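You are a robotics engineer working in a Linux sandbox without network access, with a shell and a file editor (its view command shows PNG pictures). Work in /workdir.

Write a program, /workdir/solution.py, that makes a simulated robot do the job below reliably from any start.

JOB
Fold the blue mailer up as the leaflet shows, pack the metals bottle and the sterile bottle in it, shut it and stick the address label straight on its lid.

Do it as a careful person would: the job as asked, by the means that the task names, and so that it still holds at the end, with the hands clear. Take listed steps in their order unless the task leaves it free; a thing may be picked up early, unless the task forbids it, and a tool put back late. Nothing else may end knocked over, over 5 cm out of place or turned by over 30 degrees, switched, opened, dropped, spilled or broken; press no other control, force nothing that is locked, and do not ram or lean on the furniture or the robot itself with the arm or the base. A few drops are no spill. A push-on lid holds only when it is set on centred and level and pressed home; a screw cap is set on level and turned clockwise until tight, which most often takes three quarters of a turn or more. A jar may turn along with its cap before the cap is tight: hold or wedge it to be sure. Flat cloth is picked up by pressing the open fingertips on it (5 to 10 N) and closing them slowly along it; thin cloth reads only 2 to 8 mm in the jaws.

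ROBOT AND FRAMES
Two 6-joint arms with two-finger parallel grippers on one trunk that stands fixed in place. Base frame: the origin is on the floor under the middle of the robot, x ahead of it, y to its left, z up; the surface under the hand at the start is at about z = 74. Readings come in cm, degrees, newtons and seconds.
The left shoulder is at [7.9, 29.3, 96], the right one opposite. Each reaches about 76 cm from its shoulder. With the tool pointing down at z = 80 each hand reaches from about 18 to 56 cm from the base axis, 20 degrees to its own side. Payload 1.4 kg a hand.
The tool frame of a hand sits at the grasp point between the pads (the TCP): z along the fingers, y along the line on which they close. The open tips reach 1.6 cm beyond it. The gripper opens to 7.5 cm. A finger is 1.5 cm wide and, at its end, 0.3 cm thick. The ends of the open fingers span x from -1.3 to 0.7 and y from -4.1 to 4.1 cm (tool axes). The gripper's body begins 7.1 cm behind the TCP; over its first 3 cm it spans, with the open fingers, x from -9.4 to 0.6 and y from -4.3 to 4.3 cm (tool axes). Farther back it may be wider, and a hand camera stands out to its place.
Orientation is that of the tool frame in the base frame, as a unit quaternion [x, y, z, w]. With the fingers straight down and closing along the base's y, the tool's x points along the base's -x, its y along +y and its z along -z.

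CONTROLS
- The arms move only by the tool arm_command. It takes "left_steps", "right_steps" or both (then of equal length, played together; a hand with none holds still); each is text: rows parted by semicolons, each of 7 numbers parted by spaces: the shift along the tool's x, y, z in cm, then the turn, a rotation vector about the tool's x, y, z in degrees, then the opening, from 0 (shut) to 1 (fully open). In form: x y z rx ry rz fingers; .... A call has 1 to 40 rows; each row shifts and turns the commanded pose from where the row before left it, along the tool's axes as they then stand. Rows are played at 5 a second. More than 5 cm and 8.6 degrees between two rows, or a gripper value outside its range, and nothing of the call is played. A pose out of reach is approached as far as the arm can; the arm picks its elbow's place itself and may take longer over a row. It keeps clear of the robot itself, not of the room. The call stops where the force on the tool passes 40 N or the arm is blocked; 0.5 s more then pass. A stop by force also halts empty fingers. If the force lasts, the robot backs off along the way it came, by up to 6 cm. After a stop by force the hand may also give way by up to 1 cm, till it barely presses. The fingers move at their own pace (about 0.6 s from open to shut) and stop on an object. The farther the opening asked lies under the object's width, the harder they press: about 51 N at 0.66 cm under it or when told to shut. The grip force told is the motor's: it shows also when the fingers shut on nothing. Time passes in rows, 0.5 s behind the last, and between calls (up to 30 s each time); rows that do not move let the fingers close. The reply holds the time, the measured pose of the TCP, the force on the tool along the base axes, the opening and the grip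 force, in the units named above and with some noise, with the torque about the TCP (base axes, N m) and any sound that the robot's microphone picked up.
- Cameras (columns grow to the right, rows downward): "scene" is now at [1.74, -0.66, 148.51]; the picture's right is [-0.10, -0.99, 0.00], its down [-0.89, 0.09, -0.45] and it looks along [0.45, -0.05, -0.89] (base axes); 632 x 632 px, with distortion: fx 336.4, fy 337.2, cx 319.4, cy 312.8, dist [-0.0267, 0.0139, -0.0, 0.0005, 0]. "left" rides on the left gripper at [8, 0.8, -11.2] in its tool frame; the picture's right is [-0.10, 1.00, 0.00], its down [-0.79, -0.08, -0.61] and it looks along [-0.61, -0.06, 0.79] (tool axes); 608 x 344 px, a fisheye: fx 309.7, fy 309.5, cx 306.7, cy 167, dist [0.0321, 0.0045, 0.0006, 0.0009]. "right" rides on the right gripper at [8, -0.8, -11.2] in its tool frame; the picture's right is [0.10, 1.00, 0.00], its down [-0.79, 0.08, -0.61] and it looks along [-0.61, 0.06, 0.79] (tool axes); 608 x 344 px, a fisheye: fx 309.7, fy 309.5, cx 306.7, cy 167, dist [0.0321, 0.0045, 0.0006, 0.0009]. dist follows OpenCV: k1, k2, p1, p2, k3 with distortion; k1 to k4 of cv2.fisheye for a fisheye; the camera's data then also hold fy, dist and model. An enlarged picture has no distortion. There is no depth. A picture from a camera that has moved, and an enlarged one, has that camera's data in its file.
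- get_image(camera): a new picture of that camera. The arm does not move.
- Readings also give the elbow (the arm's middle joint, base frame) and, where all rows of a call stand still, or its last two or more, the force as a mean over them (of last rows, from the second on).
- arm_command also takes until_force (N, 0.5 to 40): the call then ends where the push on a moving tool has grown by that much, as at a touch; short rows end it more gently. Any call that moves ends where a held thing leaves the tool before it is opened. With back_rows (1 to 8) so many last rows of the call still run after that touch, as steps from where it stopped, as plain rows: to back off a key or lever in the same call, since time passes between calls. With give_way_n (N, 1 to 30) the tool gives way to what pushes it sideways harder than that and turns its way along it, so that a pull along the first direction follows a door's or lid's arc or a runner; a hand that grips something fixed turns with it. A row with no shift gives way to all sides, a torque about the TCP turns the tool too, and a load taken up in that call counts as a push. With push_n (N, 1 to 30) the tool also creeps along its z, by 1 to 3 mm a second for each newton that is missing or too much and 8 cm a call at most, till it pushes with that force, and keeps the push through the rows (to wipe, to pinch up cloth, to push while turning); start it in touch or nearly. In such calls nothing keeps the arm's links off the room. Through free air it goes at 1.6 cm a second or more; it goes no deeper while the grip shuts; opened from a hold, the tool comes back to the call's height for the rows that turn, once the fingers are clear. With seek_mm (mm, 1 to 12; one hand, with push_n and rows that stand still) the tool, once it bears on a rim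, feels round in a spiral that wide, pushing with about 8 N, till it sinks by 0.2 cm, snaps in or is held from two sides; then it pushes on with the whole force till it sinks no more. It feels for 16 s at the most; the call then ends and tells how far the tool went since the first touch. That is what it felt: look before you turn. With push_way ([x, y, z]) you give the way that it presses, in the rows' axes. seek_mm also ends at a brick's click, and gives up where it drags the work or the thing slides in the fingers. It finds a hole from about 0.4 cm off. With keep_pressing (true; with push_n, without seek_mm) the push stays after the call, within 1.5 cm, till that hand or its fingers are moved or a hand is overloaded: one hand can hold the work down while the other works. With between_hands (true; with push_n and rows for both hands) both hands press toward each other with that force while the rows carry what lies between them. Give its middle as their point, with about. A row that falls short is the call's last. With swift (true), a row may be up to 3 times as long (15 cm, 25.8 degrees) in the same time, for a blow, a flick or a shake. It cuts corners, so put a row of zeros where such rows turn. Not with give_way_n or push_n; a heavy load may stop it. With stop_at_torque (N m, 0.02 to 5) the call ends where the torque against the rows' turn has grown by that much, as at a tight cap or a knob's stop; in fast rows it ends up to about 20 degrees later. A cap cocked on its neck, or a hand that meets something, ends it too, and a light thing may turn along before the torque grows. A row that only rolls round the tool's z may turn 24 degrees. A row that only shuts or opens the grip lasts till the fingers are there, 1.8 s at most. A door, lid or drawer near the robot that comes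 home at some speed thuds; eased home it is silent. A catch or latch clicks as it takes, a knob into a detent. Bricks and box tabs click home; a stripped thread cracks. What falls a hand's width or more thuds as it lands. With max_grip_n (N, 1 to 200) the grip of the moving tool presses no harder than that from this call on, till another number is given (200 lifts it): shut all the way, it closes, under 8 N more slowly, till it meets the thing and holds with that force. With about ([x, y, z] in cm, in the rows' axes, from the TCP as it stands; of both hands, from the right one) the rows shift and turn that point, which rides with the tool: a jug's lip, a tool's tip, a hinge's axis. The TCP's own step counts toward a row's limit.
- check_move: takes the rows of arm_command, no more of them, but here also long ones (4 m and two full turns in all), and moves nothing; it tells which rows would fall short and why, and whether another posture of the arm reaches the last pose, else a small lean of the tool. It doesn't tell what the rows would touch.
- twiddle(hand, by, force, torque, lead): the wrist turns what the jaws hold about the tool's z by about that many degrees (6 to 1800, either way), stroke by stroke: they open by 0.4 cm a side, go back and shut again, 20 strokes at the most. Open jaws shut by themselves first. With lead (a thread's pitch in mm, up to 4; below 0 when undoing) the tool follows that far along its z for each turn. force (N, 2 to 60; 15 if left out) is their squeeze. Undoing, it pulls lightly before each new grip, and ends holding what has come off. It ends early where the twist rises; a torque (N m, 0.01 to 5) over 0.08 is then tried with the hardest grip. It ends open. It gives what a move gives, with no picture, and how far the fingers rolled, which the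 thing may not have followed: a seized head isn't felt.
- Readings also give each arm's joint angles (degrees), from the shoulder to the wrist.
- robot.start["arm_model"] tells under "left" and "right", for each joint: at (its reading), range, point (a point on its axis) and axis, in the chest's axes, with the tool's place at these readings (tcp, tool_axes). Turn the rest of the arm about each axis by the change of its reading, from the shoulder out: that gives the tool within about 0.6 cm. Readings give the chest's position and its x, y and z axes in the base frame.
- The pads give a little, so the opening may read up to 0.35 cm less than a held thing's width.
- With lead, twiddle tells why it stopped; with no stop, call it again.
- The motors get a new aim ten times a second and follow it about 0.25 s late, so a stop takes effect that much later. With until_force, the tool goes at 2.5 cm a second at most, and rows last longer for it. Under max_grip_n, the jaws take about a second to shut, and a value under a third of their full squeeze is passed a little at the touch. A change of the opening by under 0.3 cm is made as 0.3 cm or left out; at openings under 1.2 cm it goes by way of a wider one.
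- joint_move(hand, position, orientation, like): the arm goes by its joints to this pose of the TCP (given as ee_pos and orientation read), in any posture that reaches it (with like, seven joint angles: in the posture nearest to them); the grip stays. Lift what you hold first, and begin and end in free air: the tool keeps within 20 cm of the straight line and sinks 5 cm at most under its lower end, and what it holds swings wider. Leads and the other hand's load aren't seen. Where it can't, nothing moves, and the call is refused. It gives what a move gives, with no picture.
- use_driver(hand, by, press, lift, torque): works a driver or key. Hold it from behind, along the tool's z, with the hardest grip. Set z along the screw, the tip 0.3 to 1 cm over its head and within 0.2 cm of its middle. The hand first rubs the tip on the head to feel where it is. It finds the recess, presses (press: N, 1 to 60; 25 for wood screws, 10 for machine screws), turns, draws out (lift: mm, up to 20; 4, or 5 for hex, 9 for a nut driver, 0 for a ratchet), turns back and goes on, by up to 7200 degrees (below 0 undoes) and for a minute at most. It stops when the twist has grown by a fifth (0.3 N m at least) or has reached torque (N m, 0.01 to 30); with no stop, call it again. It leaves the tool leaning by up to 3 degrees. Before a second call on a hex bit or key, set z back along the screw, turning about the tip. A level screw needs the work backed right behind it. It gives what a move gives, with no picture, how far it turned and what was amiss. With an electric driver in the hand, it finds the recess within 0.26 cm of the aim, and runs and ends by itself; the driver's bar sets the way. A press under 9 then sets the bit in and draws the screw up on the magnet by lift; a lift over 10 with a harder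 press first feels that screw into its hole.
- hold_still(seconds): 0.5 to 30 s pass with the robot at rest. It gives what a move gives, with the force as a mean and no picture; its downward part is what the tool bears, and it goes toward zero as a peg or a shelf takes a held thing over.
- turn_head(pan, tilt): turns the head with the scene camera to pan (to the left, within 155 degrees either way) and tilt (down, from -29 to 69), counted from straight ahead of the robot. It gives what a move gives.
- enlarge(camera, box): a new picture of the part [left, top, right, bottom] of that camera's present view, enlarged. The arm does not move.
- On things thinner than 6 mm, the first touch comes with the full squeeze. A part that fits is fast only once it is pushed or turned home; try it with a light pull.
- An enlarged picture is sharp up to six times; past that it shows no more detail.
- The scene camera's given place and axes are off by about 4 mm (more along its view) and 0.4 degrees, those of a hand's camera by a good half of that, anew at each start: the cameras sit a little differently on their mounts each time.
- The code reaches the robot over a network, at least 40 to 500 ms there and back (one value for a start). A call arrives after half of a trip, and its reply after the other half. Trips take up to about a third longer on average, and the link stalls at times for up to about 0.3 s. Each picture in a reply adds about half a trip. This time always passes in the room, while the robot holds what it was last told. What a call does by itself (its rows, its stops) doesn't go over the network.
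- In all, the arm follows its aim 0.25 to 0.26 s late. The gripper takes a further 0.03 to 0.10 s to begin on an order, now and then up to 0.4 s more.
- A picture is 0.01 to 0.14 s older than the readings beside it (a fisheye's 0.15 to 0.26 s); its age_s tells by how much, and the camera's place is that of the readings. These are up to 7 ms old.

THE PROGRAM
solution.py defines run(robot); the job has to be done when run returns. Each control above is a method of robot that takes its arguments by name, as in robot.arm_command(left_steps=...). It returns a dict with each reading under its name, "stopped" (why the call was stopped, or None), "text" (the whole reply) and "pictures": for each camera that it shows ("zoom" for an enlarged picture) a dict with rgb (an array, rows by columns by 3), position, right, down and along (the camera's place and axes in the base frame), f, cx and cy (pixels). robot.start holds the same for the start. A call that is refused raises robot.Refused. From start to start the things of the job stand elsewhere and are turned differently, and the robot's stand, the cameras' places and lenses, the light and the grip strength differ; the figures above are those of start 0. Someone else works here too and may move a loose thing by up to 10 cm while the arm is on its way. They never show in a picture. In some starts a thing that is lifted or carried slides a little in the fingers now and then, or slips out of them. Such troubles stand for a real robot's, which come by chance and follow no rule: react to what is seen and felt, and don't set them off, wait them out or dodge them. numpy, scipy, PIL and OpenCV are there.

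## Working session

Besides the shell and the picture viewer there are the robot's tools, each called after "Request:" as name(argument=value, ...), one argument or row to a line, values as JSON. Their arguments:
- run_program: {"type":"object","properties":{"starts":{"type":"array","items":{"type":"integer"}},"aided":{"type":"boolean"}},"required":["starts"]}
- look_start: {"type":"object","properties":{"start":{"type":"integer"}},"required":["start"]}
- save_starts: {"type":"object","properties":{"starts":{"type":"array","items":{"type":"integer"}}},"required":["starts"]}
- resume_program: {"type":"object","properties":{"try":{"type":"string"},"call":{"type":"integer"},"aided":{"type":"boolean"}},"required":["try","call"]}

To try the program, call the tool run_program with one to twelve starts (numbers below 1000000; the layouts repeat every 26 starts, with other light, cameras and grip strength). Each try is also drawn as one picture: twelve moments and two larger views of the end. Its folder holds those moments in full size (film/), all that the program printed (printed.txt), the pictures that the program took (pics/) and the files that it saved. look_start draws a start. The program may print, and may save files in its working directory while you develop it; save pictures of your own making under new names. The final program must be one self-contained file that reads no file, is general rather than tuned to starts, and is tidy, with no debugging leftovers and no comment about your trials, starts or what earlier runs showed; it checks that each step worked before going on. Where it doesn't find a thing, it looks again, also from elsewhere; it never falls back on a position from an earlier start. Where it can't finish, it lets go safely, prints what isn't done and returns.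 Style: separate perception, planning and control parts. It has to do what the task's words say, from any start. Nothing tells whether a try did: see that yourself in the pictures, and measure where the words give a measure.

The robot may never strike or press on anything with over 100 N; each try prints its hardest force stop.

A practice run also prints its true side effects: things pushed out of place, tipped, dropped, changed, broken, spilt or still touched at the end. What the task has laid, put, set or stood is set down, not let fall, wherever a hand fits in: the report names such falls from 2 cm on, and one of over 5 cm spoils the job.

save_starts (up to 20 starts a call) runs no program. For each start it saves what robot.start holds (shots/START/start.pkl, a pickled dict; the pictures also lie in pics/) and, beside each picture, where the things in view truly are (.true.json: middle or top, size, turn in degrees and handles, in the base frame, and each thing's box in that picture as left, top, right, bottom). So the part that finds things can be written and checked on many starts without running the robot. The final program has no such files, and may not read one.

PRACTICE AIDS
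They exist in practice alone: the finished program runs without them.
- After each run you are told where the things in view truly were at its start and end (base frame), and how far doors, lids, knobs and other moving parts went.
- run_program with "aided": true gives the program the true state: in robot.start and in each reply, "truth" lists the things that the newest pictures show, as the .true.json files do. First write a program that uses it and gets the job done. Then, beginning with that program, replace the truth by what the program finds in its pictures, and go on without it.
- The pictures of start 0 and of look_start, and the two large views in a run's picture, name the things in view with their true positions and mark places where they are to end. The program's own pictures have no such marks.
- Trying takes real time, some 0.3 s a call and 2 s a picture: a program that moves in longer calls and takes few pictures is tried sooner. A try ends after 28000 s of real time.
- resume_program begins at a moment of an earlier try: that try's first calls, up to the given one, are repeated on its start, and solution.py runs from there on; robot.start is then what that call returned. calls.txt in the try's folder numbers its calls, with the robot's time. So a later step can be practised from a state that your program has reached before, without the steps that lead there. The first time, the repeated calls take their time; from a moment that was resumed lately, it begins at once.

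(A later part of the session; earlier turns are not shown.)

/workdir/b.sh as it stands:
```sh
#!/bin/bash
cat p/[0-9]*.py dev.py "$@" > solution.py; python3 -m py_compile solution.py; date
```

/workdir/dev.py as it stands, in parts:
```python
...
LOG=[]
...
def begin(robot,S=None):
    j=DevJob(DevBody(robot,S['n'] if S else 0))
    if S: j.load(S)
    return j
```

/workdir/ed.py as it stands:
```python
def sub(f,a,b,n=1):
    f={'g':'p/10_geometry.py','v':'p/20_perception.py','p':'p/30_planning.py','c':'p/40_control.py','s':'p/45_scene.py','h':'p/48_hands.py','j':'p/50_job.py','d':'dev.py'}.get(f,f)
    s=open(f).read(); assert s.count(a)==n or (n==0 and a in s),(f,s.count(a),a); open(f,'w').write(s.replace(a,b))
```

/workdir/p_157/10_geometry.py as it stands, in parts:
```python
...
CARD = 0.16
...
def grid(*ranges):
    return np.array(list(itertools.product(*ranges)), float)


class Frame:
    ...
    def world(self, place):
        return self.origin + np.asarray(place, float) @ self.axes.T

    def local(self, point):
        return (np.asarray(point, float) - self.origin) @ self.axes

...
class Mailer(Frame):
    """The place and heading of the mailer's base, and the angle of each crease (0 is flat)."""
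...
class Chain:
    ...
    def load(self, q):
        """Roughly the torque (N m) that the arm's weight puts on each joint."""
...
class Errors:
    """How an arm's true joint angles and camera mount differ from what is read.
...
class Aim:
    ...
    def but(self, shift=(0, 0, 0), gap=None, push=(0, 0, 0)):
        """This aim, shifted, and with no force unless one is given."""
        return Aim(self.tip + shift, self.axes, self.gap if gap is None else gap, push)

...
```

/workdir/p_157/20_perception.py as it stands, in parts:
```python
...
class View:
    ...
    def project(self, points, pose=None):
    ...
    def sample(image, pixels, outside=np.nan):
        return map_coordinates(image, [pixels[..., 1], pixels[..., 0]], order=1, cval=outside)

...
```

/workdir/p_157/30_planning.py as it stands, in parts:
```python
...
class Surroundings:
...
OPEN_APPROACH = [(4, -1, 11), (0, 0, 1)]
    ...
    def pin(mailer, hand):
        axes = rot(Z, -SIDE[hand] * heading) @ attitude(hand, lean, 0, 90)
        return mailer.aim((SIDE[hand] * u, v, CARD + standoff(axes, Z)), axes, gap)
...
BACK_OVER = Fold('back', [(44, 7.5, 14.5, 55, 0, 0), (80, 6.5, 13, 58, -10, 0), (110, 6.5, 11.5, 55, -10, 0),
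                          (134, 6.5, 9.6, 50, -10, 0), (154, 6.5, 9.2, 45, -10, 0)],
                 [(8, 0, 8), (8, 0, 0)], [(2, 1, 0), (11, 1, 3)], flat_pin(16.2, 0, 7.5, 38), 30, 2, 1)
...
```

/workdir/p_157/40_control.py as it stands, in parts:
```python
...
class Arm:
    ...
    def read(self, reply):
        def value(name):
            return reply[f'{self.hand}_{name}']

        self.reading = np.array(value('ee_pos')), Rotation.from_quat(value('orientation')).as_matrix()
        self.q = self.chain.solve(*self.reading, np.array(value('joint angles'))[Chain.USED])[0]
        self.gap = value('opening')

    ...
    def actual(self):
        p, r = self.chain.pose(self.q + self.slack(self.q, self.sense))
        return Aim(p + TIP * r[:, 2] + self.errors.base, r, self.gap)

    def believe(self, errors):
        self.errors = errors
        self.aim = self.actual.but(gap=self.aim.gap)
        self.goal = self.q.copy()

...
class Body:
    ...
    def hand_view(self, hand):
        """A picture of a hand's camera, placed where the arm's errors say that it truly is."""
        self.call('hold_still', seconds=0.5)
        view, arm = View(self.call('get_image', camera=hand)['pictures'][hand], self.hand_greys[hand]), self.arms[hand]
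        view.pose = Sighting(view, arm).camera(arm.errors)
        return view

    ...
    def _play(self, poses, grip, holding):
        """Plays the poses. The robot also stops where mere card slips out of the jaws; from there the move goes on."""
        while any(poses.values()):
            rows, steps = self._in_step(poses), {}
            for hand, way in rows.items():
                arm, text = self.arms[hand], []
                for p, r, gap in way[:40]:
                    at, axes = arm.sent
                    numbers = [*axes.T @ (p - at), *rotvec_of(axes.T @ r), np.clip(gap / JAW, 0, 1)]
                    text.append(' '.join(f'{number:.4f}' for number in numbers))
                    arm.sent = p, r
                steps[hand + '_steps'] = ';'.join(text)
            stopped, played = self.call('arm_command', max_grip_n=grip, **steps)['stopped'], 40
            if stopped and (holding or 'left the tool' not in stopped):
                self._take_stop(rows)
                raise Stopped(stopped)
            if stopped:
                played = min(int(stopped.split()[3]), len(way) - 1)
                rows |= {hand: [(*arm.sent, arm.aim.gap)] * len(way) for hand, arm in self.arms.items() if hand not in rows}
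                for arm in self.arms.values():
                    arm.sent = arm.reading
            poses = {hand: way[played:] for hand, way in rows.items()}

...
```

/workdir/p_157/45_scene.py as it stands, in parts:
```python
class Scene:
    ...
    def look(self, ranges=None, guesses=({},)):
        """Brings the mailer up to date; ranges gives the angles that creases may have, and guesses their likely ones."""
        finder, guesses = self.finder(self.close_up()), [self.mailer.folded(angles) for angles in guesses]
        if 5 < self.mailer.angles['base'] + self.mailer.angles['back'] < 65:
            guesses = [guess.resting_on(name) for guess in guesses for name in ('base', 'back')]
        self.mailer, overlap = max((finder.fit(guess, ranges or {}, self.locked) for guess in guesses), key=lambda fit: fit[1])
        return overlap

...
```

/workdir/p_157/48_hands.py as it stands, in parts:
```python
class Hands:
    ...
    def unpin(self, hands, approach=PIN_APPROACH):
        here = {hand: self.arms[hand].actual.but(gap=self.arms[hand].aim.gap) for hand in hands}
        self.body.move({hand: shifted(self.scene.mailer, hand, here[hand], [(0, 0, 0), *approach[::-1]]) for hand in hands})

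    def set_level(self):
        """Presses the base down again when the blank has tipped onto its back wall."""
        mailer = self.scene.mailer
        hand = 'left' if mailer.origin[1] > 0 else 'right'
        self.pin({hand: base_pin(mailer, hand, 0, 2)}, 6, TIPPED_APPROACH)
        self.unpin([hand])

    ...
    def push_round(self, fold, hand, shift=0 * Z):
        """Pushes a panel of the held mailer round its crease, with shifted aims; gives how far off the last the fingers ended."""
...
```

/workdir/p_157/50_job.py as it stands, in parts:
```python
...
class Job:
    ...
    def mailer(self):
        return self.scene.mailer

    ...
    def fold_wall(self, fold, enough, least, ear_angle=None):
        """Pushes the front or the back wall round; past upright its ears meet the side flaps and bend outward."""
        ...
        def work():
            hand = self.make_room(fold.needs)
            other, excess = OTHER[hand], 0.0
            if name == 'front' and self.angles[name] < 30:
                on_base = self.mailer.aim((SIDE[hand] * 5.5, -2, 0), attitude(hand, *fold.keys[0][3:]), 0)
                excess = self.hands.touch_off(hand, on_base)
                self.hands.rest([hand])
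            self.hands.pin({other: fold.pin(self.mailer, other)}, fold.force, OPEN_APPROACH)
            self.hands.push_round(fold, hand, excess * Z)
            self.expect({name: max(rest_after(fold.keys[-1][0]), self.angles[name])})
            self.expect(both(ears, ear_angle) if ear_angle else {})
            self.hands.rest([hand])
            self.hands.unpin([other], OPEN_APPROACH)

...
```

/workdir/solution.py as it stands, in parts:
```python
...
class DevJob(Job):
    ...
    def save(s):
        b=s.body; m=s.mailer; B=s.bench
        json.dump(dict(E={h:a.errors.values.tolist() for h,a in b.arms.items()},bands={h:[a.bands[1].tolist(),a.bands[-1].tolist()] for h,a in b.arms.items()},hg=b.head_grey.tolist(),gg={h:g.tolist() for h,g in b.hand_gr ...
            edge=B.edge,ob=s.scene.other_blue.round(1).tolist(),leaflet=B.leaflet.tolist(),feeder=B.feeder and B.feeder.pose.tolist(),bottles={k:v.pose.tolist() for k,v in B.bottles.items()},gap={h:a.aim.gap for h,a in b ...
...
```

Request:
run_program(
  starts=[317],
  aided=true,
)

```text
start 317: the program ran to its end; ended at 633 s after 314 calls; force stops 0; side effects: none; picture: runs/158_start317/film.png
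truly, at the start (base frame, cm): blue mailer middle [44.2, -9.9, 74.1], turned 21.0 degrees; metals bottle middle [63.3, 6.9, 75.7], turned 6.0 degrees; blue mailer inside top [44.1, -9.5, 74.2], turned 21.0 degrees; sterile bottle middle [50.4, 18.4, 75.7], turned 141.0 degrees; address label middle [41.7, -38.7, 81.5], turned -121.0 degrees; blue mailer left front ear middle [36.2, -21.2, 74.1], turned to -0.0 degrees (shut 90.0, open 0.0); blue mailer left wall top middle [30.4, -15.3, 74.1], turned to 0.0 degrees (shut 90.0, open 0.0); blue mailer left inner wall middle [27.9, -16.3, 74.1], turned to 0.0 degrees (shut 90.0, open 0.0); blue mailer left outer wall middle [32.9, -14.3, 74.1], turned to -0.0 degrees (shut 90.0, open 0.0); blue mailer front wall middle [47.0, -17.1, 74.1], turned to 0.0 degrees (shut 90.0, open 0.0); blue mailer left back ear middle [30.6, -7.0, 74.1], turned to 0.0 degrees (shut 90.0, open 0.0); label feeder middle [45.3, -40.9, 77.7], turned -121.0 degrees; blue mailer back wall middle [41.4, -2.6, 74.1], turned to -0.0 degrees (shut 90.0, open 0.0); blue mailer left lid wing middle [28.6, 0.9, 74.1], turned to 0.0 degrees (shut 90.0, open 0.0); blue mailer right front ear middle [57.8, -12.8, 74.1], turned to -0.0 degrees (shut 90.0, open 0.0); blue mailer lid middle [38.6, 4.5, 74.1], turned to -0.0 degrees (shut 90.0, open 0.0)
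truly, at the end (base frame, cm): blue mailer middle [40.4, 5.3, 74.1], turned -88.0 degrees; metals bottle middle [46.4, 51.8, 75.7], turned 86.0 degrees; blue mailer inside top [40.8, 5.3, 74.2], turned -88.0 degrees; sterile bottle middle [36.1, 52.0, 75.7], turned 89.0 degrees; address label middle [41.7, -38.7, 81.5], turned -121.0 degrees; blue mailer left inner wall middle [39.8, 22.8, 74.1], turned to 1.1 degrees (shut 90.0, open 0.0); blue mailer left lid wing middle [45.8, 16.0, 84.5], turned to -0.7 degrees (shut 90.0, open 0.0); blue mailer right inner wall middle [40.9, -12.2, 74.1], turned to -0.0 degrees (shut 90.0, open 0.0); blue mailer right front ear middle [34.1, -6.1, 76.4], turned to -35.2 degrees (shut 90.0, open 0.0); blue mailer right lid wing middle [45.9, -5.1, 84.5], turned to 17.5 degrees (shut 90.0, open 0.0); blue mailer left front ear middle [33.4, 16.3, 76.4], turned to -35.3 degrees (shut 90.0, open 0.0); blue mailer left wall top middle [39.9, 20.1, 74.1], turned to -1.2 degrees (shut 90.0, open 0.0); blue mailer right wall top middle [40.8, -9.5, 74.1], turned to 0.2 degrees (shut 90.0, open 0.0); blue mailer left outer wall middle [40.0, 17.4, 74.1], turned to 0.1 degrees (shut 90.0, open 0.0); blue mailer right outer wall middle [40.8, -6.8, 74.1], turned to 0.0 degrees (shut 90.0, open 0.0); blue mailer left back ear middle [45.8, 17.1, 76.4], turned to -9.2 degrees (shut 90.0, open 0.0)
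truly, parts that move: blue mailer left front ear turns from 90 (shut) to 0 (open) degrees: -0 at the start, -71.5 to 1.3 on the way, -35.3 at the end; blue mailer left wall top turns from 90 (shut) to 0 (open) degrees: 0 at the start, -1.4 to 1.6 on the way, -1.2 at the end; blue mailer left inner wall turns from 90 (shut) to 0 (open) degrees: 0 at the start, 0 to 2.3 on the way, 1.1 at the end; blue mailer left outer wall turns from 90 (shut) to 0 (open) degrees: -0 at the start, -4.7 to 2.9 on the way, 0.1 at the end; blue mailer front wall turns from 90 (shut) to 0 (open) degrees: 0 at the start, 0 to 162.6 on the way, 89.2 at the end; blue mailer left back ear turns from 90 (shut) to 0 (open) degrees: 0 at the start, -28.2 to 38 on the way, -9.2 at the end; blue mailer back wall turns from 90 (shut) to 0 (open) degrees: -0 at the start, -0.3 to 153.8 on the way, 87.5 at the end; blue mailer left lid wing turns from 90 (shut) to 0 (open) degrees: 0 at the start, -0.7 to 0.6 on the way, -0.7 at the end
THROUGH #314
```

```bash
cd /workdir && cat p_157/[0-9]*.py > solution.py; sed -n '/== 2/,$p' runs/158_start317/log.txt | cut -c1-200; sed -n 60,183p p/40_control.py | grep -n "def \|push" | head -40
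```

```text
== 2 checking the arms against the blank
 look#73 (39.4 3.7 -88)d[0.3 0.6]-0 ov0.98 
 calibrate#74-102 left 0.41 [ 0.2 -0.8  0.9  0.   0.5 -1.7] [ 0.   0.2 -0.5]
 look#104 (38.8 3.6 -88)d[-0.3  0.5]-0 ov0.98 
 calibrate#104-132 right 0.42 [-1.  -0.7  0.9  2.4 -2.1  3.9] [ 1.   0.3 -0.5]
 look#134 (38.8 3.6 -88)d[-0.3  0.5]-0 ov0.98 
   done #134 t0 cpu9
== 3 raising the front and back walls
 prise#134-143 left 0.6 25
 look#146 (39.3 3.8 -88)d[-0.1  0.5]-1 ov0.98 front=8?
  STOP 152 stopped in row 17 (left hand): the held thing left the tool; the commanded pose is now the measured one
 prise#146-156 left 0.6 37
 look#158 (39.3 3.8 -88)d[-0.2  0.5]-1 ov0.98 front=21?
 prise#158-167 left 0.6 36
 look#169 (39.4 3.5 -87)d[-0.2  0.5]-0 ov0.98 LBE=12
 prise#169-185 left 0.6 49
 look#188 (39.0 3.4 -87)d[-0.4  0.5]-0 ov0.97 base=18
 push_round#194-212 right back [0. 0. 0.] off [1.1 0.1 0.8]
 look#216 (39.1 3.1 -87)d[-0.2  0.5]+0 ov0.98 back=55? lid=1? LBE=12(17) RBE=0? RW=20
 slide#216-224 4/4 -> [ 44.   6. -87.]
 look#226 (43.4 5.4 -88)d[-0.2  0.6]-1 ov0.98 
 push_round#237-251 right front [-0. -0. -0.] off [ 0.5 -1.  -0.8]
 look#255 (43.4 5.3 -88)d[-0.2  0.5]-1 ov0.97 front=54?(60) LFE=0 LBE=12(21) RFE=0
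 push_round#261-277 right front [0. 0. 0.] off [0.  0.2 0.1]
 look#281 (43.4 5.3 -88)d[-0.2  0.5]-1 ov0.98 front=90? LFE=-35 LBE=12(21) RFE=-35
BACK_OVER at 281
 tow#281-288 right -> [ 40.   6. -88.]
 look#290 (40.2 5.8 -88)d[-0.2  0.5]-0 ov0.98 LBE=12(22)
   294  L[-16.1   0.8   0.9]7.5/0 <38 F[-2. -1. 25.] | [0.5 0.1] 0 back=49 LBE=12
   295  L[-16.    0.9   0.8]7.5/0 <39 F[ 2. -2. 31.] | [0.5 0.1] 0 back=49 LBE=12
   296  L[-16.    1.    0.9]7.5/0 <39 F[-3. -8. 33.] | [0.5 0.1] 0 back=49 LBE=12
   297  L[-16.    1.    0.9]7.5/0 <39 F[-2. -7. 34.] R[15.6 12.7 13.8]0.0/39 <55 F[-0. -1. -3.] | [0.5 0.1] 0 back=49? LBE=12
   298  L[-16.    1.    0.9]7.5/0 <39 F[-3. -8. 32.] R[15.6 12.7  5.7]0.0/39 <55 F[ 1. -6.  1.] | [0.5 0.1] 0 back=49? LBE=12
   299  L[-16.    1.    0.9]7.5/0 <39 F[-4. -7. 33.] R[ 7.4 11.2  6.7]0.0/39 <56 F[ 0.  8. -2.] | [0.5 0.2] 0 back=57 LBE=12
   300  L[-16.    1.    0.9]7.5/0 <39 F[-3. -8. 32.] R[7.1 8.9 7.4]0.0/39 <57 F[ 0.  5. -2.] | [0.5 0.2] 0 back=69 LBE=12
   301  L[-16.    1.    0.9]7.5/0 <39 F[-3. -8. 32.] R[6.5 7.1 7.5]0.0/39 <58 F[ 1.  8. -3.] | [0.5 0.2] 0 back=83 LBE=12
   302  L[-15.9   1.    0.9]7.5/0 <39 F[-3. -7. 33.] R[6.4 5.5 7.2]0.0/39 <57 F[-0.  6. -3.] | [0.5 0.1] 0 back=95 LBE=12
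   303  L[-15.9   1.    0.9]7.5/0 <39 F[-3. -6. 33.] R[6.4 4.2 6.7]0.0/39 <56 F[-0.  7. -2.] | [0.5 0.1] 0 back=106 LBE=12
   304  L[-16.    1.    0.8]7.5/0 <39 F[-2. -6. 32.] R[6.5 2.1 5. ]0.0/40 <55 F[0. 2. 2.] | [0.5 0.1] 0 back=129 LBE=8
   305  L[-16.    1.    0.8]7.5/0 <39 F[-2. -6. 32.] R[6.5 1.9 3.8]0.0/39 <51 F[ 1. -4.  4.] | [0.5 0.1] 0 back=139 LBE=2
   306  L[-16.    1.    0.8]7.5/0 <39 F[-2. -5. 32.] R[6.4 1.9 3.2]0.0/39 <50 F[1. 0. 6.] | [0.5 0.1] 0 back=145 LBE=-6 RBE=-7
   307  L[-16.    1.    0.8]7.5/0 <39 F[-2. -6. 32.] R[6.4 1.7 2.8]0.0/39 <47 F[ 1. -1. 11.] | [0.5 0.1] 0 back=150 LBE=-18 RBE=-18
   308  L[-16.    1.    0.8]7.5/0 <39 F[-2. -4. 31.] R[6.3 1.7 2.7]0.0/39 <46 F[ 2.  1. 11.] | [0.5 0.1] 0 back=152 LBE=-24 RBE=-23
   309  L[-16.    1.    0.8]7.5/0 <39 F[-2. -5. 31.] R[6.3 1.7 2.5]0.0/39 <46 F[ 1.  2. 11.] | [0.5 0.1] 0 back=154 LBE=-28 RBE=-28
   310  L[-16.    1.    0.8]7.5/0 <39 F[-2. -5. 33.] R[17.6  8.9 10.5]0.0/39 <58 F[-2. -7.  1.] | [0.5 0.1] 0 back=154? LBE=-9 RBE=-12
 push_round#296-310 right back [0. 0. 0.] off [-0.2  0.2  0.4]
 look#314 (40.2 5.8 -88)d[-0.2  0.5]-0 ov0.97 back=88? lid=0? LBE=-9 LW=-1 RBE=-12? RW=18
   done #314 t0 cpu26
16:    def learn_bands(self, q_before):
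24:    def take_up_lag(self, gain=0.8):
29:    def lost_track(self):
32:    def way(self, aims, speed, turn, rows):
39:                                            np.linalg.norm(aim.push - last.push) / 4, 1) - 1e-6))
42:        before = Aim(way[-2].tip, way[-2].axes, last.gap, last.push, last.twist)
53:    def __init__(self, robot):
62:    def call(self, control, **arguments):
70:    def turn_head(self, pan, tilt):
74:    def overview(self):
78:    def head_view(self, picture):
81:    def zoom(self, centre, half):
90:    def hand_view(self, hand):
97:    def move(self, aims, speed=2.0, turn=5.0, rows=None, grip=FULL_GRIP, free=False, trimmed=False, holding=False):
114:    def reach(self, hand, aims, **options):
```

```bash
cd /workdir && sed -n 280,305p runs/157_start317/calls.txt | sed 's/arm_command/a/' | tr '\n' ';'; echo; sed -n 346,425p runs/157_start317/calls.txt | sed 's/arm_command/a/' | tr '\n' ';'; echo; grep -n "inner'" p/10_geometry.py | head -5; grep -n "^PIN_APPROACH\|^OPEN_APPROACH" p/*.py
```

```text
280 571.0 s a;281 573.1 s a;282 574.8 s a;283 576.0 s a;284 577.3 s a;285 578.2 s a;286 579.0 s a;287 579.9 s a;288 580.8 s a;289 581.6 s a;290 583.5 s a;291 585.7 s a;292 587.4 s a;293 588.6 s a;294 589.5 s a;295 590.4 s a;296 591.3 s a;297 592.1 s a;298 593.0 s a;299 594.5 s a;300 595.7 s a;301 602.0 s a;302 605.7 s a;303 609.4 s a;304 613.6 s a;305 613.7 s enlarge;
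346 710.7 s enlarge;347 713.3 s a;348 715.6 s a;349 716.6 s a;350 717.7 s a;351 721.2 s a;352 723.3 s a;353 726.4 s a;354 727.9 s a;355 729.4 s a;356 730.8 s a;357 732.1 s a;358 734.0 s a;359 735.5 s a;360 737.1 s a;361 743.7 s a;362 746.9 s a;363 751.2 s a;364 754.9 s a;365 755.1 s enlarge;366 762.5 s a;367 762.6 s enlarge;368 764.9 s a;369 771.6 s a;370 774.9 s a;371 777.2 s a;372 779.3 s a;373 782.4 s a;374 782.6 s enlarge;375 787.4 s a;376 787.6 s enlarge;377 790.2 s a;378 792.5 s a;379 793.6 s a;380 794.7 s a;381 798.2 s a;382 800.3 s a;383 803.4 s a;384 804.6 s a;385 806.3 s a;386 808.0 s a;387 809.9 s a;388 811.3 s a;389 813.0 s a;390 819.5 s a;391 822.4 s a;392 826.7 s a;393 830.3 s a;394 830.5 s enlarge;395 837.4 s a;396 837.6 s enlarge;397 839.8 s a;398 841.6 s a;399 844.9 s a;400 848.0 s a;401 850.1 s a;402 853.5 s a;403 853.7 s enlarge;404 858.6 s a;405 858.7 s enlarge;406 861.3 s a;407 863.6 s a;408 864.7 s a;409 865.8 s a;410 869.3 s a;411 871.4 s a;412 874.5 s a;413 875.9 s a;414 877.4 s a;415 878.8 s a;416 880.7 s a;417 882.2 s a;418 883.9 s a;419 890.0 s a;420 893.1 s a;421 897.4 s a;422 901.0 s a;423 901.1 s enlarge;424 906.6 s a;425 909.8 s a;
109:            'inner': (hand + ' top', 15.06, [(15.06, -5.1), (19.97, -4.8), (19.97, 4.8), (15.06, 5.1)]),
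p/30_planning.py:317:PIN_APPROACH = [(0, -3, 10), (0, -0.5, 4), (0, 0, 1)]
p/30_planning.py:318:OPEN_APPROACH = [(4, -1, 11), (0, 0, 1)]
```

```bash
cd /workdir && sed -n 262,280p runs/157_start317/calls.txt | sed 's/arm_command/a/' | tr '\n' ';'; sed -n 305,345p runs/157_start317/calls.txt | sed 's/arm_command/a/' | tr '\n' ';'; ls runs/157_start317/film | tr '\n' ' '
```

```text
262 527.6 s a;263 528.7 s a;264 532.2 s a;265 535.6 s a;266 539.0 s a;267 540.7 s a;268 540.8 s enlarge;269 545.9 s a;270 547.7 s a;271 549.2 s a;272 550.7 s a;273 555.2 s a;274 559.8 s a;275 560.0 s enlarge;276 562.6 s a;277 564.5 s a;278 565.6 s a;279 566.7 s a;280 571.0 s a;305 613.7 s enlarge;306 621.6 s a;307 621.8 s enlarge;308 623.8 s a;309 625.5 s a;310 627.8 s a;311 630.1 s a;312 632.2 s a;313 636.3 s a;314 636.5 s enlarge;315 640.8 s a;316 640.9 s enlarge;317 643.5 s a;318 645.8 s a;319 646.9 s a;320 648.0 s a;321 651.1 s a;322 651.9 s joint_move;323 654.2 s a;324 657.3 s a;325 658.8 s a;326 660.2 s a;327 661.7 s a;328 663.5 s a;329 665.2 s a;330 666.9 s a;331 673.4 s a;332 677.1 s a;333 681.6 s a;334 684.8 s a;335 685.0 s enlarge;336 691.5 s a;337 691.7 s enlarge;338 693.7 s a;339 695.8 s a;340 698.7 s a;341 701.0 s a;342 703.1 s a;343 706.2 s a;344 706.4 s enlarge;345 710.6 s a;00_0s.png 01_26s.png 02_63s.png 03_106s.png 04_162s.png 05_222s.png 06_281s.png 07_396s.png 08_546s.png 09_677s.png 10_793s.png 11_910s.png 
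```

```bash
cd /workdir && cat > exp/_r.py <<'E'
def run(robot):
    r=robot.start
    for k in ('left_ee_pos','left_orientation','left_wrist_force','left_wrist_torque','left_opening','right_ee_pos'): print(k,r[k])
    p=robot.get_image(camera='left'); cv2.imwrite('l.png',p['pictures']['left']['rgb'][:,:,::-1])
    p=robot.get_image(camera='scene'); im=p['pictures']['scene']; cv2.imwrite('s.png',im['rgb'][:,:,::-1])
    for t in p['truth']:
        if t['name'] in ('blue mailer','blue mailer left inner wall'): print(t['name'],t['centre'],t.get('yaw'),t.get('box'))
    t=[t for t in p['truth'] if t['name']=='blue mailer'][0]; m=Mailer(*t['centre'][:2],t['yaw'])
    R=Rotation.from_quat(r['left_orientation']).as_matrix(); tip=np.array(r['left_ee_pos'])+1.6*R[:,2]
    print('tips as read',m.local(tip+3.9*R[:,1]).round(2),m.local(tip-3.9*R[:,1]).round(2))
    c=np.array([im['right'],im['down'],im['along']])@(tip-im['position']); x,y=c[:2]/c[2]*im['f']+[im['cx'],im['cy']]
    p=robot.enlarge(camera='scene',box=[int(x-45),int(y-45),int(x+45),int(y+45)]); cv2.imwrite('z.png',p['pictures']['zoom']['rgb'][:,:,::-1])
    print(robot.hold_still(seconds=1)['left_wrist_force'])
E
./b.sh exp/_r.py
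```

```text
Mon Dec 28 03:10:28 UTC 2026
```

Request:
resume_program(
  try="157_start317",
  call=279,
  aided=true,
)

```text
start 317: the program ran to its end; ended at 569 s after 4 calls; force stops 2, the hardest at 40 N; side effects: kit mailer is still touched; picture: runs/159_start317/film.png
truly, at the start (base frame, cm): blue mailer middle [44.2, -9.9, 74.1], turned 21.0 degrees; metals bottle middle [63.3, 6.9, 75.7], turned 6.0 degrees; blue mailer inside top [44.1, -9.5, 74.2], turned 21.0 degrees; sterile bottle middle [50.4, 18.4, 75.7], turned 141.0 degrees; address label middle [41.7, -38.7, 81.5], turned -121.0 degrees; blue mailer left front ear middle [36.2, -21.2, 74.1], turned to -0.0 degrees (shut 90.0, open 0.0); blue mailer left wall top middle [30.4, -15.3, 74.1], turned to 0.0 degrees (shut 90.0, open 0.0); blue mailer left inner wall middle [27.9, -16.3, 74.1], turned to 0.0 degrees (shut 90.0, open 0.0); blue mailer left outer wall middle [32.9, -14.3, 74.1], turned to -0.0 degrees (shut 90.0, open 0.0); blue mailer front wall middle [47.0, -17.1, 74.1], turned to 0.0 degrees (shut 90.0, open 0.0); blue mailer left back ear middle [30.6, -7.0, 74.1], turned to 0.0 degrees (shut 90.0, open 0.0); label feeder middle [45.3, -40.9, 77.7], turned -121.0 degrees; blue mailer back wall middle [41.4, -2.6, 74.1], turned to -0.0 degrees (shut 90.0, open 0.0); blue mailer left lid wing middle [28.6, 0.9, 74.1], turned to 0.0 degrees (shut 90.0, open 0.0); blue mailer right front ear middle [57.8, -12.8, 74.1], turned to -0.0 degrees (shut 90.0, open 0.0); blue mailer lid middle [38.6, 4.5, 74.1], turned to -0.0 degrees (shut 90.0, open 0.0)
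truly, at the end (base frame, cm): blue mailer middle [43.1, 4.6, 74.1], turned -86.0 degrees; metals bottle middle [46.0, 51.9, 75.7], turned 89.0 degrees; blue mailer inside top [43.4, 4.6, 74.2], turned -86.0 degrees; sterile bottle middle [32.8, 51.8, 75.7], turned 88.0 degrees; address label middle [41.7, -38.7, 81.5], turned -121.0 degrees; blue mailer back wall middle [50.0, 5.1, 76.0], turned to 47.9 degrees (shut 90.0, open 0.0); blue mailer left outer wall middle [42.2, 16.7, 74.1], turned to 0.1 degrees (shut 90.0, open 0.0); blue mailer left back ear middle [48.5, 16.6, 76.4], turned to 19.6 degrees (shut 90.0, open 0.0); blue mailer front wall middle [35.5, 4.1, 74.9], turned to 20.1 degrees (shut 90.0, open 0.0); blue mailer left wall top middle [42.0, 19.4, 74.1], turned to 0.8 degrees (shut 90.0, open 0.0); blue mailer left front ear middle [34.7, 15.7, 74.9], turned to 0.9 degrees (shut 90.0, open 0.0); blue mailer lid middle [55.2, 5.5, 81.6], turned to -0.3 degrees (shut 90.0, open 0.0); blue mailer left inner wall middle [41.8, 22.1, 74.2], turned to 0.2 degrees (shut 90.0, open 0.0); blue mailer left lid wing middle [54.1, 15.9, 82.2], turned to 19.7 degrees (shut 90.0, open 0.0); blue mailer right outer wall middle [43.9, -7.4, 74.1], turned to 0.0 degrees (shut 90.0, open 0.0); blue mailer right back ear middle [50.8, -6.5, 75.8], turned to 0.3 degrees (shut 90.0, open 0.0)
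truly, parts that move: blue mailer left front ear turns from 90 (shut) to 0 (open) degrees: -0 at the start, -0 to 2.6 on the way, 0.9 at the end; blue mailer left wall top turns from 90 (shut) to 0 (open) degrees: 0 at the start, 0 to 4.3 on the way, 0.8 at the end; blue mailer left inner wall turns from 90 (shut) to 0 (open) degrees: 0 at the start, 0 to 0.3 on the way, 0.2 at the end; blue mailer left outer wall turns from 90 (shut) to 0 (open) degrees: -0 at the start, -4.9 to 3.8 on the way, 0.1 at the end; blue mailer front wall turns from 90 (shut) to 0 (open) degrees: 0 at the start, 0 to 49.1 on the way, 20.1 at the end; blue mailer left back ear turns from 90 (shut) to 0 (open) degrees: 0 at the start, 0 to 53.4 on the way, 19.6 at the end; blue mailer back wall turns from 90 (shut) to 0 (open) degrees: -0 at the start, -0.3 to 106.9 on the way, 47.9 at the end; blue mailer left lid wing turns from 90 (shut) to 0 (open) degrees: 0 at the start, 0 to 41.7 on the way, 19.7 at the end
left_ee_pos [43.51, 9.5, 75.4]
left_orientation [0.641, 0.709, -0.204, 0.213]
left_wrist_force [3.8, -1.3, 20.3]
left_wrist_torque [-0.16, 0.4, -0.03]
left_opening 4.03
right_ee_pos [33.33, -21.95, 93.27]
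blue mailer [43.1, 4.6, 74.1] -86.0 None
blue mailer left inner wall [41.8, 22.1, 74.2] None None
tips as read [-4.1  4.7  0. ] [-3.9 -3.1  0.1]
[2.6, -0.9, 18.9]
```

Request:
resume_program(
  try="157_start317",
  call=320,
  aided=true,
)

```text
start 317: the program ran to its end; ended at 650 s after 4 calls; force stops 0; side effects: none; picture: runs/160_start317/film.png
truly, at the start (base frame, cm): blue mailer middle [44.2, -9.9, 74.1], turned 21.0 degrees; metals bottle middle [63.3, 6.9, 75.7], turned 6.0 degrees; blue mailer inside top [44.1, -9.5, 74.2], turned 21.0 degrees; sterile bottle middle [50.4, 18.4, 75.7], turned 141.0 degrees; address label middle [41.7, -38.7, 81.5], turned -121.0 degrees; blue mailer left front ear middle [36.2, -21.2, 74.1], turned to -0.0 degrees (shut 90.0, open 0.0); blue mailer left wall top middle [30.4, -15.3, 74.1], turned to 0.0 degrees (shut 90.0, open 0.0); blue mailer left inner wall middle [27.9, -16.3, 74.1], turned to 0.0 degrees (shut 90.0, open 0.0); blue mailer left outer wall middle [32.9, -14.3, 74.1], turned to -0.0 degrees (shut 90.0, open 0.0); blue mailer front wall middle [47.0, -17.1, 74.1], turned to 0.0 degrees (shut 90.0, open 0.0); blue mailer left back ear middle [30.6, -7.0, 74.1], turned to 0.0 degrees (shut 90.0, open 0.0); label feeder middle [45.3, -40.9, 77.7], turned -121.0 degrees; blue mailer back wall middle [41.4, -2.6, 74.1], turned to -0.0 degrees (shut 90.0, open 0.0); blue mailer left lid wing middle [28.6, 0.9, 74.1], turned to 0.0 degrees (shut 90.0, open 0.0); blue mailer right front ear middle [57.8, -12.8, 74.1], turned to -0.0 degrees (shut 90.0, open 0.0); blue mailer lid middle [38.6, 4.5, 74.1], turned to -0.0 degrees (shut 90.0, open 0.0)
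truly, at the end (base frame, cm): blue mailer middle [38.4, 5.5, 74.1], turned -85.0 degrees; metals bottle middle [46.0, 51.9, 75.7], turned 89.0 degrees; blue mailer inside top [38.8, 5.5, 74.2], turned -85.0 degrees; sterile bottle middle [32.8, 51.8, 75.7], turned 88.0 degrees; address label middle [41.7, -38.7, 81.5], turned -121.0 degrees; blue mailer left inner wall middle [37.0, 23.0, 74.1], turned to 0.6 degrees (shut 90.0, open 0.0); blue mailer left wall top middle [37.2, 20.3, 74.1], turned to -0.6 degrees (shut 90.0, open 0.0); blue mailer left outer wall middle [37.4, 17.6, 74.1], turned to 0.0 degrees (shut 90.0, open 0.0); blue mailer left front ear middle [31.4, 16.5, 76.4], turned to -17.2 degrees (shut 90.0, open 0.0); blue mailer left back ear middle [43.8, 17.5, 76.4], turned to 19.6 degrees (shut 90.0, open 0.0); blue mailer left lid wing middle [49.4, 16.9, 82.2], turned to 19.6 degrees (shut 90.0, open 0.0); blue mailer front wall middle [33.0, 5.1, 76.6], turned to 87.5 degrees (shut 90.0, open 0.0); blue mailer back wall middle [45.4, 6.1, 76.0], turned to 47.7 degrees (shut 90.0, open 0.0); blue mailer right inner wall middle [39.8, -11.9, 74.1], turned to 0.0 degrees (shut 90.0, open 0.0); blue mailer right front ear middle [33.3, -6.5, 76.4], turned to -17.2 degrees (shut 90.0, open 0.0); blue mailer lid middle [50.5, 6.5, 81.6], turned to -0.3 degrees (shut 90.0, open 0.0)
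truly, parts that move: blue mailer left front ear turns from 90 (shut) to 0 (open) degrees: -0 at the start, -39.7 to 0.9 on the way, -17.2 at the end; blue mailer left wall top turns from 90 (shut) to 0 (open) degrees: 0 at the start, -0.6 to 0.8 on the way, -0.6 at the end; blue mailer left inner wall turns from 90 (shut) to 0 (open) degrees: 0 at the start, 0 to 0.7 on the way, 0.6 at the end; blue mailer left outer wall turns from 90 (shut) to 0 (open) degrees: -0 at the start, -0.1 to 0.7 on the way, 0 at the end; blue mailer front wall turns from 90 (shut) to 0 (open) degrees: 0 at the start, 0 to 152.7 on the way, 87.5 at the end; blue mailer left back ear turns from 90 (shut) to 0 (open) degrees: 0 at the start, 0 to 19.6 on the way, 19.6 at the end; blue mailer back wall turns from 90 (shut) to 0 (open) degrees: -0 at the start, -0 to 47.9 on the way, 47.7 at the end; blue mailer left lid wing turns from 90 (shut) to 0 (open) degrees: 0 at the start, 0 to 19.7 on the way, 19.6 at the end
left_ee_pos [35.09, 23.49, 75.43]
left_orientation [0.644, 0.699, -0.211, 0.226]
left_wrist_force [6.3, -1.1, 27.9]
left_wrist_torque [-0.34, 0.96, -0.06]
left_opening 7.45
right_ee_pos [33.48, -21.37, 93.26]
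blue mailer [38.4, 5.5, 74.1] -85.0 None
blue mailer left inner wall [37.0, 23.0, 74.1] None None
tips as read [-17.2   2.2   0.1] [-17.3  -5.6   0.1]
[5.6, -1.6, 27.7]
```

```bash
cd /workdir && cat p_157/[0-9]*.py > solution.py; python3 - <<'E'
from PIL import Image
a=Image.open('runs/160_start317/l.png');b=Image.open('runs/160_start317/z.png')
a=a.resize((a.width*3//2,a.height*3//2));S=Image.new('RGB',(a.width+b.width,max(a.height,b.height)));S.paste(a,(0,0));S.paste(b,(a.width,0));S.save('t.png')
E
```

```text
(no output)
```

View /workdir/t.png

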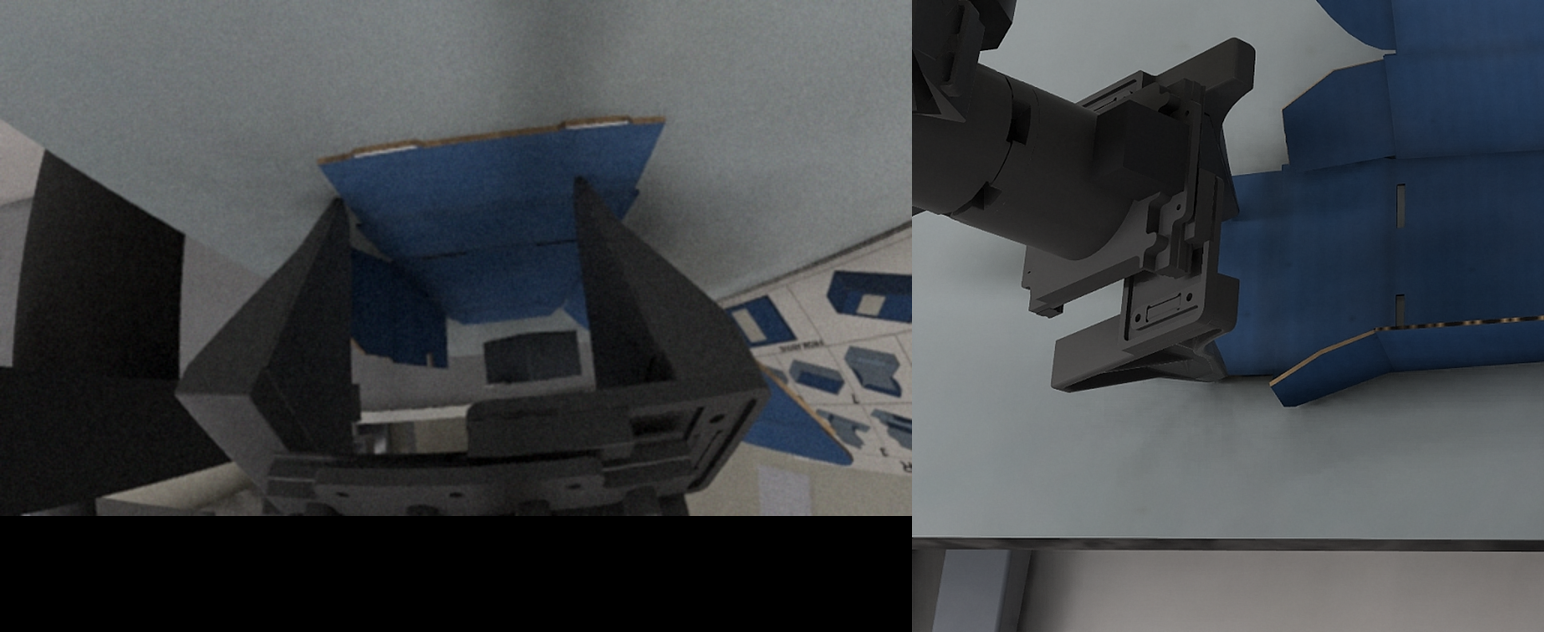

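```bash
cd /workdir && grep -n "^class \|^def " p/20_perception.py | tr '\n' ' '; echo; awk '/^class View/,/^def /' p/20_perception.py | head -75; awk '/^class Sighting/,/def match/' p/20_perception.py | head -30; grep -n "def hand_view" -A6 p/40_control.py; grep -n "hand_view" p/4[58]*.py p/50*.py; ls runs/158_start317/state*
```

```text
7:class View: 58:class Rim: 135:def robust(misfits, scale=1.0): 140:def shrunk(image, scale): 144:class MailerFinder: 268:def fit_lid(view, mailer): 289:class Sighting: 333:def fit_arm(blank, sightings): 348:def fit_head(view, blank): 362:def table_edge(view): 374:def table_colour(view): 381:def head_grey(view): 386:def hand_grey(picture): 391:def find_leaflet(view): 406:def outline_marks(image, weight, half_width, ends, height, margins): 419:def fit_marks(view, marks, guess, reach, turn): 442:def tint(picture, channel): 451:def spot_bottles(view, name): 461:def fit_bottle(view, name, guess, reach=4.0, turn=180): 473:def spot_labels(view, edge): 498:def fit_label(view, guess, height, slope=0.0, reach=2.0, turn=20): 
class View:
    """A picture and the camera that took it; grey is the colour that this camera gives to grey things."""

    BLUE = 0.2

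    def __init__(self, picture, grey=np.ones(3), mount_error=np.zeros(6)):
        self.rgb = picture['rgb'] * (grey.mean() / grey)
        self.focal = np.array([picture['f'], picture.get('fy', picture['f'])])
        self.centre = np.array([picture['cx'], picture['cy']])
        self.model, self.dist = picture.get('model'), picture.get('dist')
        axes = np.column_stack([picture['right'], picture['down'], picture['along']])
        self.given = np.array(picture['position'], float), Rotation.from_matrix(axes).as_matrix()
        self.pose = self.corrected(mount_error)
        self.smooth = cv2.GaussianBlur(self.rgb.astype(np.float32), (0, 0), 1.0)
        red, _, blue = self.smooth.transpose(2, 0, 1)
        self.blueness = (blue - red) / (blue + red + 12)
        self.brightness = self.smooth.mean(2)

    def corrected(self, error):
        """The camera's pose after a shift and a turn along its own axes."""
        position, axes = self.given
        return position + axes @ error[:3], axes @ turn_of(error[3:])

    def project(self, points, pose=None):
        position, axes = pose or self.pose
        local = (np.asarray(points, float) - position) @ axes
        across, depth, k = local[..., :2], local[..., 2:], self.dist
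        if self.model == 'fisheye':
            radius = np.linalg.norm(across, axis=-1, keepdims=True) + 1e-9
            angle = np.arctan2(radius, depth)
            flat = across / radius * angle * np.polyval([*k[3::-1], 1], angle ** 2)
        else:
            flat = across / np.maximum(depth, 1e-3)
            if self.model:
                square = np.minimum((flat ** 2).sum(-1, keepdims=True), 4)
                tangential = np.array([k[3], k[2]])
                flat = (flat * (np.polyval([k[4], k[1], k[0], 1], square) + 2 * (flat @ tangential)[..., None])
                        + tangential * square)
        return flat * self.focal + self.centre

    @staticmethod
    def sample(image, pixels, outside=np.nan):
        return map_coordinates(image, [pixels[..., 1], pixels[..., 0]], order=1, cval=outside)

    def from_above(self, corner, size, step, height=TABLE):
        """The picture on a level plane, indexed by x and y, and the point that each of its pixels shows."""
        x, y = np.meshgrid(*(corner[i] + np.arange(0, size[i], step) for i in (0, 1)), indexing='ij')
        points = np.dstack([x, y, np.full_like(x, height)])
        return cv2.remap(self.smooth, self.project(points).astype(np.float32), None, cv2.INTER_LINEAR), points


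class Rim:
    """The points on the mailer's outlines that a camera sees, and the way out of the card at each."""

    STEP = 0.5

    def __init__(self, view, mailer, pose=None, names=PANELS):
        self.view, self.pose = view, pose or view.pose
        parts = [(name, *self._outline(name)) for name in names]
        self.names = np.concatenate([[name] * len(flat) for name, flat, _, _ in parts])
        self.flat, along, self.cut = (np.concatenate([part[i] for part in parts]) for i in (1, 2, 3))
        points = self.points(mailer)
        pixels = view.project(points, self.pose)
        tangent = view.project(self.points(mailer, self.flat + 0.05 * along), self.pose) - pixels
        self.length = np.linalg.norm(tangent, axis=1) + 1e-9
        normal = tangent[:, ::-1] * (1, -1) / self.length[:, None]
        beyond = self.points(mailer, self.flat + 0.3 * along[:, ::-1] * (1, -1))
        self.normal = normal * np.sign(((view.project(beyond, self.pose) - pixels) * normal).sum(1))[:, None]
        self.length /= np.median(self.length)
        self.pixels = pixels
        inside = np.all((pixels > 3) & (pixels < np.array(view.rgb.shape[1::-1]) - 4), axis=1)
        nearer = mailer.first_hit(self.pose[0], points) < 1 - 0.25 / np.linalg.norm(points - self.pose[0], axis=1)
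        self.on_silhouette = np.isinf(mailer.first_hit(self.pose[0], beyond))
        self.keep(inside & ~nearer & (self.length > 0.25))

class Sighting:
    """A hand camera's picture of the flat blank, with the state of the arm that held the camera."""

    def __init__(self, view, arm):
        self.view, self.hand, self.chain = view, arm.hand, arm.chain
        self.q, self.sense, self.load = arm.q.copy(), arm.sense.copy(), arm.chain.load(arm.q)
        (tcp, axes), (position, camera) = arm.reading, view.given
        self.mount = (position - tcp) @ axes, axes.T @ camera
        self.rim = None

    def camera(self, errors):
        tcp, axes = self.chain.pose(self.q + errors.slack(self.load, self.sense))
        return tcp + errors.base + axes @ (self.mount[0] + errors.shift), axes @ errors.turn @ self.mount[1]

    def match(self, blank, errors):
149:    def hand_view(self, hand):
150-        """A picture of a hand's camera, placed where the arm's errors say that it truly is."""
151-        self.call('hold_still', seconds=0.5)
152-        view, arm = View(self.call('get_image', camera=hand)['pictures'][hand], self.hand_greys[hand]), self.arms[hand]
153-        view.pose = Sighting(view, arm).camera(arm.errors)
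154-        return view
155-
p/48_hands.py:60:            sighting = Sighting(self.body.hand_view(hand), arm)
p/48_hands.py:291:        self.scene.mailer = fit_lid(self.body.hand_view(hand), mailer)
p/48_hands.py:337:        seen = fit_bottle(self.body.hand_view(hand), name, bottles[name], 3, 20)
p/48_hands.py:365:        seen = fit_label(self.body.hand_view(hand), bench.feeder, FEEDER_TOP, turn=10)
runs/158_start317/state0010.json
runs/158_start317/state0011.json
runs/158_start317/state0012.json
runs/158_start317/state0013.json
runs/158_start317/state0029.json
runs/158_start317/state0045.json
runs/158_start317/state0058.json
runs/158_start317/state0070.json
runs/158_start317/state0073.json
runs/158_start317/state0104.json
runs/158_start317/state0134.json
runs/158_start317/state0146.json
runs/158_start317/state0158.json
runs/158_start317/state0169.json
runs/158_start317/state0188.json
runs/158_start317/state0216.json
runs/158_start317/state0226.json
runs/158_start317/state0255.json
runs/158_start317/state0281.json
runs/158_start317/state0290.json
runs/158_start317/state0314.json
```

```bash
cd /workdir && sed -n 283,288p p/20_perception.py; cat > e161.py <<'E'
exec(open('ed.py').read())
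sub('v','''class Sighting:
''','''def side_flap_offset(view, mailer, tip):
    """How far behind the tool's tip the middle of the side flap under it is seen; zero unless its whole width shows."""
    u, v, _ = mailer.local(tip)
    steps = np.arange(-8, 8, 0.1)
    line = mailer.world(grid([u + 1.5 * np.sign(u)], v + steps, [CARD]))
    on_card = steps[view.sample(view.blueness, view.project(line), 0) > view.BLUE]
    return (on_card[0] + on_card[-1]) / 2 if len(on_card) > 80 and abs(np.ptp(on_card) - 9.8) < 1 else 0.0


class Sighting:
''')
sub('h','''    def set_level(self):
''','''    def centre_pin(self, hand, aim, force):
        """Sets fingertips down anew that are off a side flap's middle: under one alone the blank would turn."""
        for _ in range(2):
            off = side_flap_offset(self.body.hand_view(hand), self.scene.mailer, self.arms[hand].actual.tip)
            if abs(off) < 0.7:
                return
            aim = aim.but(off * self.scene.mailer.axes[:, 1])
            self.unpin([hand], OPEN_APPROACH)
            self.pin({hand: aim}, force, OPEN_APPROACH)

    def set_level(self):
''')
sub('j','''            self.hands.pin({other: fold.pin(self.mailer, other)}, fold.force, OPEN_APPROACH)
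            self.hands.push_round(fold, hand, excess * Z)
''','''            self.hands.pin({other: fold.pin(self.mailer, other)}, fold.force, OPEN_APPROACH)
            if fold is BACK_OVER:
                self.hands.centre_pin(other, fold.pin(self.mailer, other), fold.force)
            self.hands.push_round(fold, hand, excess * Z)
''')
E
python3 e161.py; grep -n "^def grid" -A4 p/10_geometry.py; grep -n "def world\|def local" -A3 p/10_geometry.py; grep -n "def but" -A5 p/10_geometry.py; grep -n "class Errors" -A14 p/10_geometry.py
python3 - <<'E'
import json
S=json.load(open('runs/158_start317/state0290.json'))
S['m'][:3]=[38.4,5.5,-85]; S['bottles']['sterile bottle'][0]=32.8
open('exp/_r.py','w').write('S=%r\n'%S+'''
_off=side_flap_offset
def side_flap_offset(view,mailer,tip):
    u,v,_=mailer.local(tip); st=np.arange(-8,8,.1); px=view.project(mailer.world(grid([u+1.5*np.sign(u)],v+st,[CARD])))
    b=view.sample(view.blueness,px,0); on=st[b>view.BLUE]; r=_off(view,mailer,tip)
    im=view.rgb.clip(0,255).astype(np.uint8)[:,:,::-1].copy()
    for p,k in zip(px[::3],b[::3]): cv2.circle(im,tuple(map(int,p)),1,(0,255,0) if k>view.BLUE else (0,0,255),-1)
    cv2.imwrite('off%d.png'%len(LOG),im)
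    print('off %.2f n%d width %.1f tip %.1f %.1f blue %.2f'%(r,len(on),np.ptp(on) if len(on) else 0,u,v,np.median(b))); LOG.append('')
    return r
def run(robot):
    global DETAIL
    j=begin(robot,S); b=j.body
    side_flap_offset(b.hand_view('left'),j.mailer,b.arms['left'].actual.tip)
    j.hands.unpin(['left'],OPEN_APPROACH); j.look()
    a=b.arms['left']; e=Errors(a.errors.values.copy()); e.base[0]+=2.2; a.believe(e); print(a.errors.base)
    DETAIL=('push_round',); j.on=('back',)
    j.fold_wall(BACK_OVER,83,76,-25); print(LOG[-1])
''')
E
./b.sh exp/_r.py
```

```text
        return max((mailer.folded({'lid': lid, 'tuck': tuck}) for lid, tuck in grid(lids, tucks)), key=worth)

    rough = best(np.arange(-18, 91, 6), np.arange(0, 100, 12)).angles
    return best(rough['lid'] + np.arange(-4.5, 5, 1.5), rough['tuck'] + np.arange(-12, 13, 3))


155:def grid(*ranges):
156-    return np.array(list(itertools.product(*ranges)), float)
157-
158-
159-class Frame:
177:    def world(self, place):
178-        return self.origin + np.asarray(place, float) @ self.axes.T
179-
180:    def local(self, point):
181-        return (np.asarray(point, float) - self.origin) @ self.axes
182-
183-    def aim(self, place, axes, gap=None, push=(0, 0, 0)):
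384:    def but(self, shift=(0, 0, 0), gap=None, push=(0, 0, 0)):
385-        """This aim, shifted, and with no force unless one is given."""
386-        return Aim(self.tip + shift, self.axes, self.gap if gap is None else gap, push)
387-
388-    def with_gap(self, gap):
389-        return Aim(self.tip, self.axes, gap, self.push, self.twist)
350:class Errors:
351-    """How an arm's true joint angles and camera mount differ from what is read.
352-
353-    The 27 values are, for each joint, an offset, a give under load and half the backlash; then a shift and a
354-    turn of the camera on its mount; and last a shift of the whole arm.
355-    """
356-
357-    USUAL = np.r_[np.zeros(6), 0, .13, .2, .5, .8, 0, -.15, -.08, -.03, -.05, -.03, -.08, np.zeros(9)]
358-    USUAL_LOAD = np.array([0, 11, 5.4, .5, 0, 0])
359-    SPREAD = np.r_[.7, .8, 1.2, 3, 2, 2.5, 1e-3, .015, .025, .15, .15, 1e-3, [.03] * 6, [.2] * 3, [.25] * 3, 1.5, 1.5, .8]
360-
361-    def __init__(self, values=USUAL):
362-        self.values = np.array(values, float)
363-        self.offset, self.give, self.backlash, mount = self.values[:24].reshape(4, 6)
364-        self.shift, self.turn, self.base = mount[:3], turn_of(mount[3:]), self.values[24:]
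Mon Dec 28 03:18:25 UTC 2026
```

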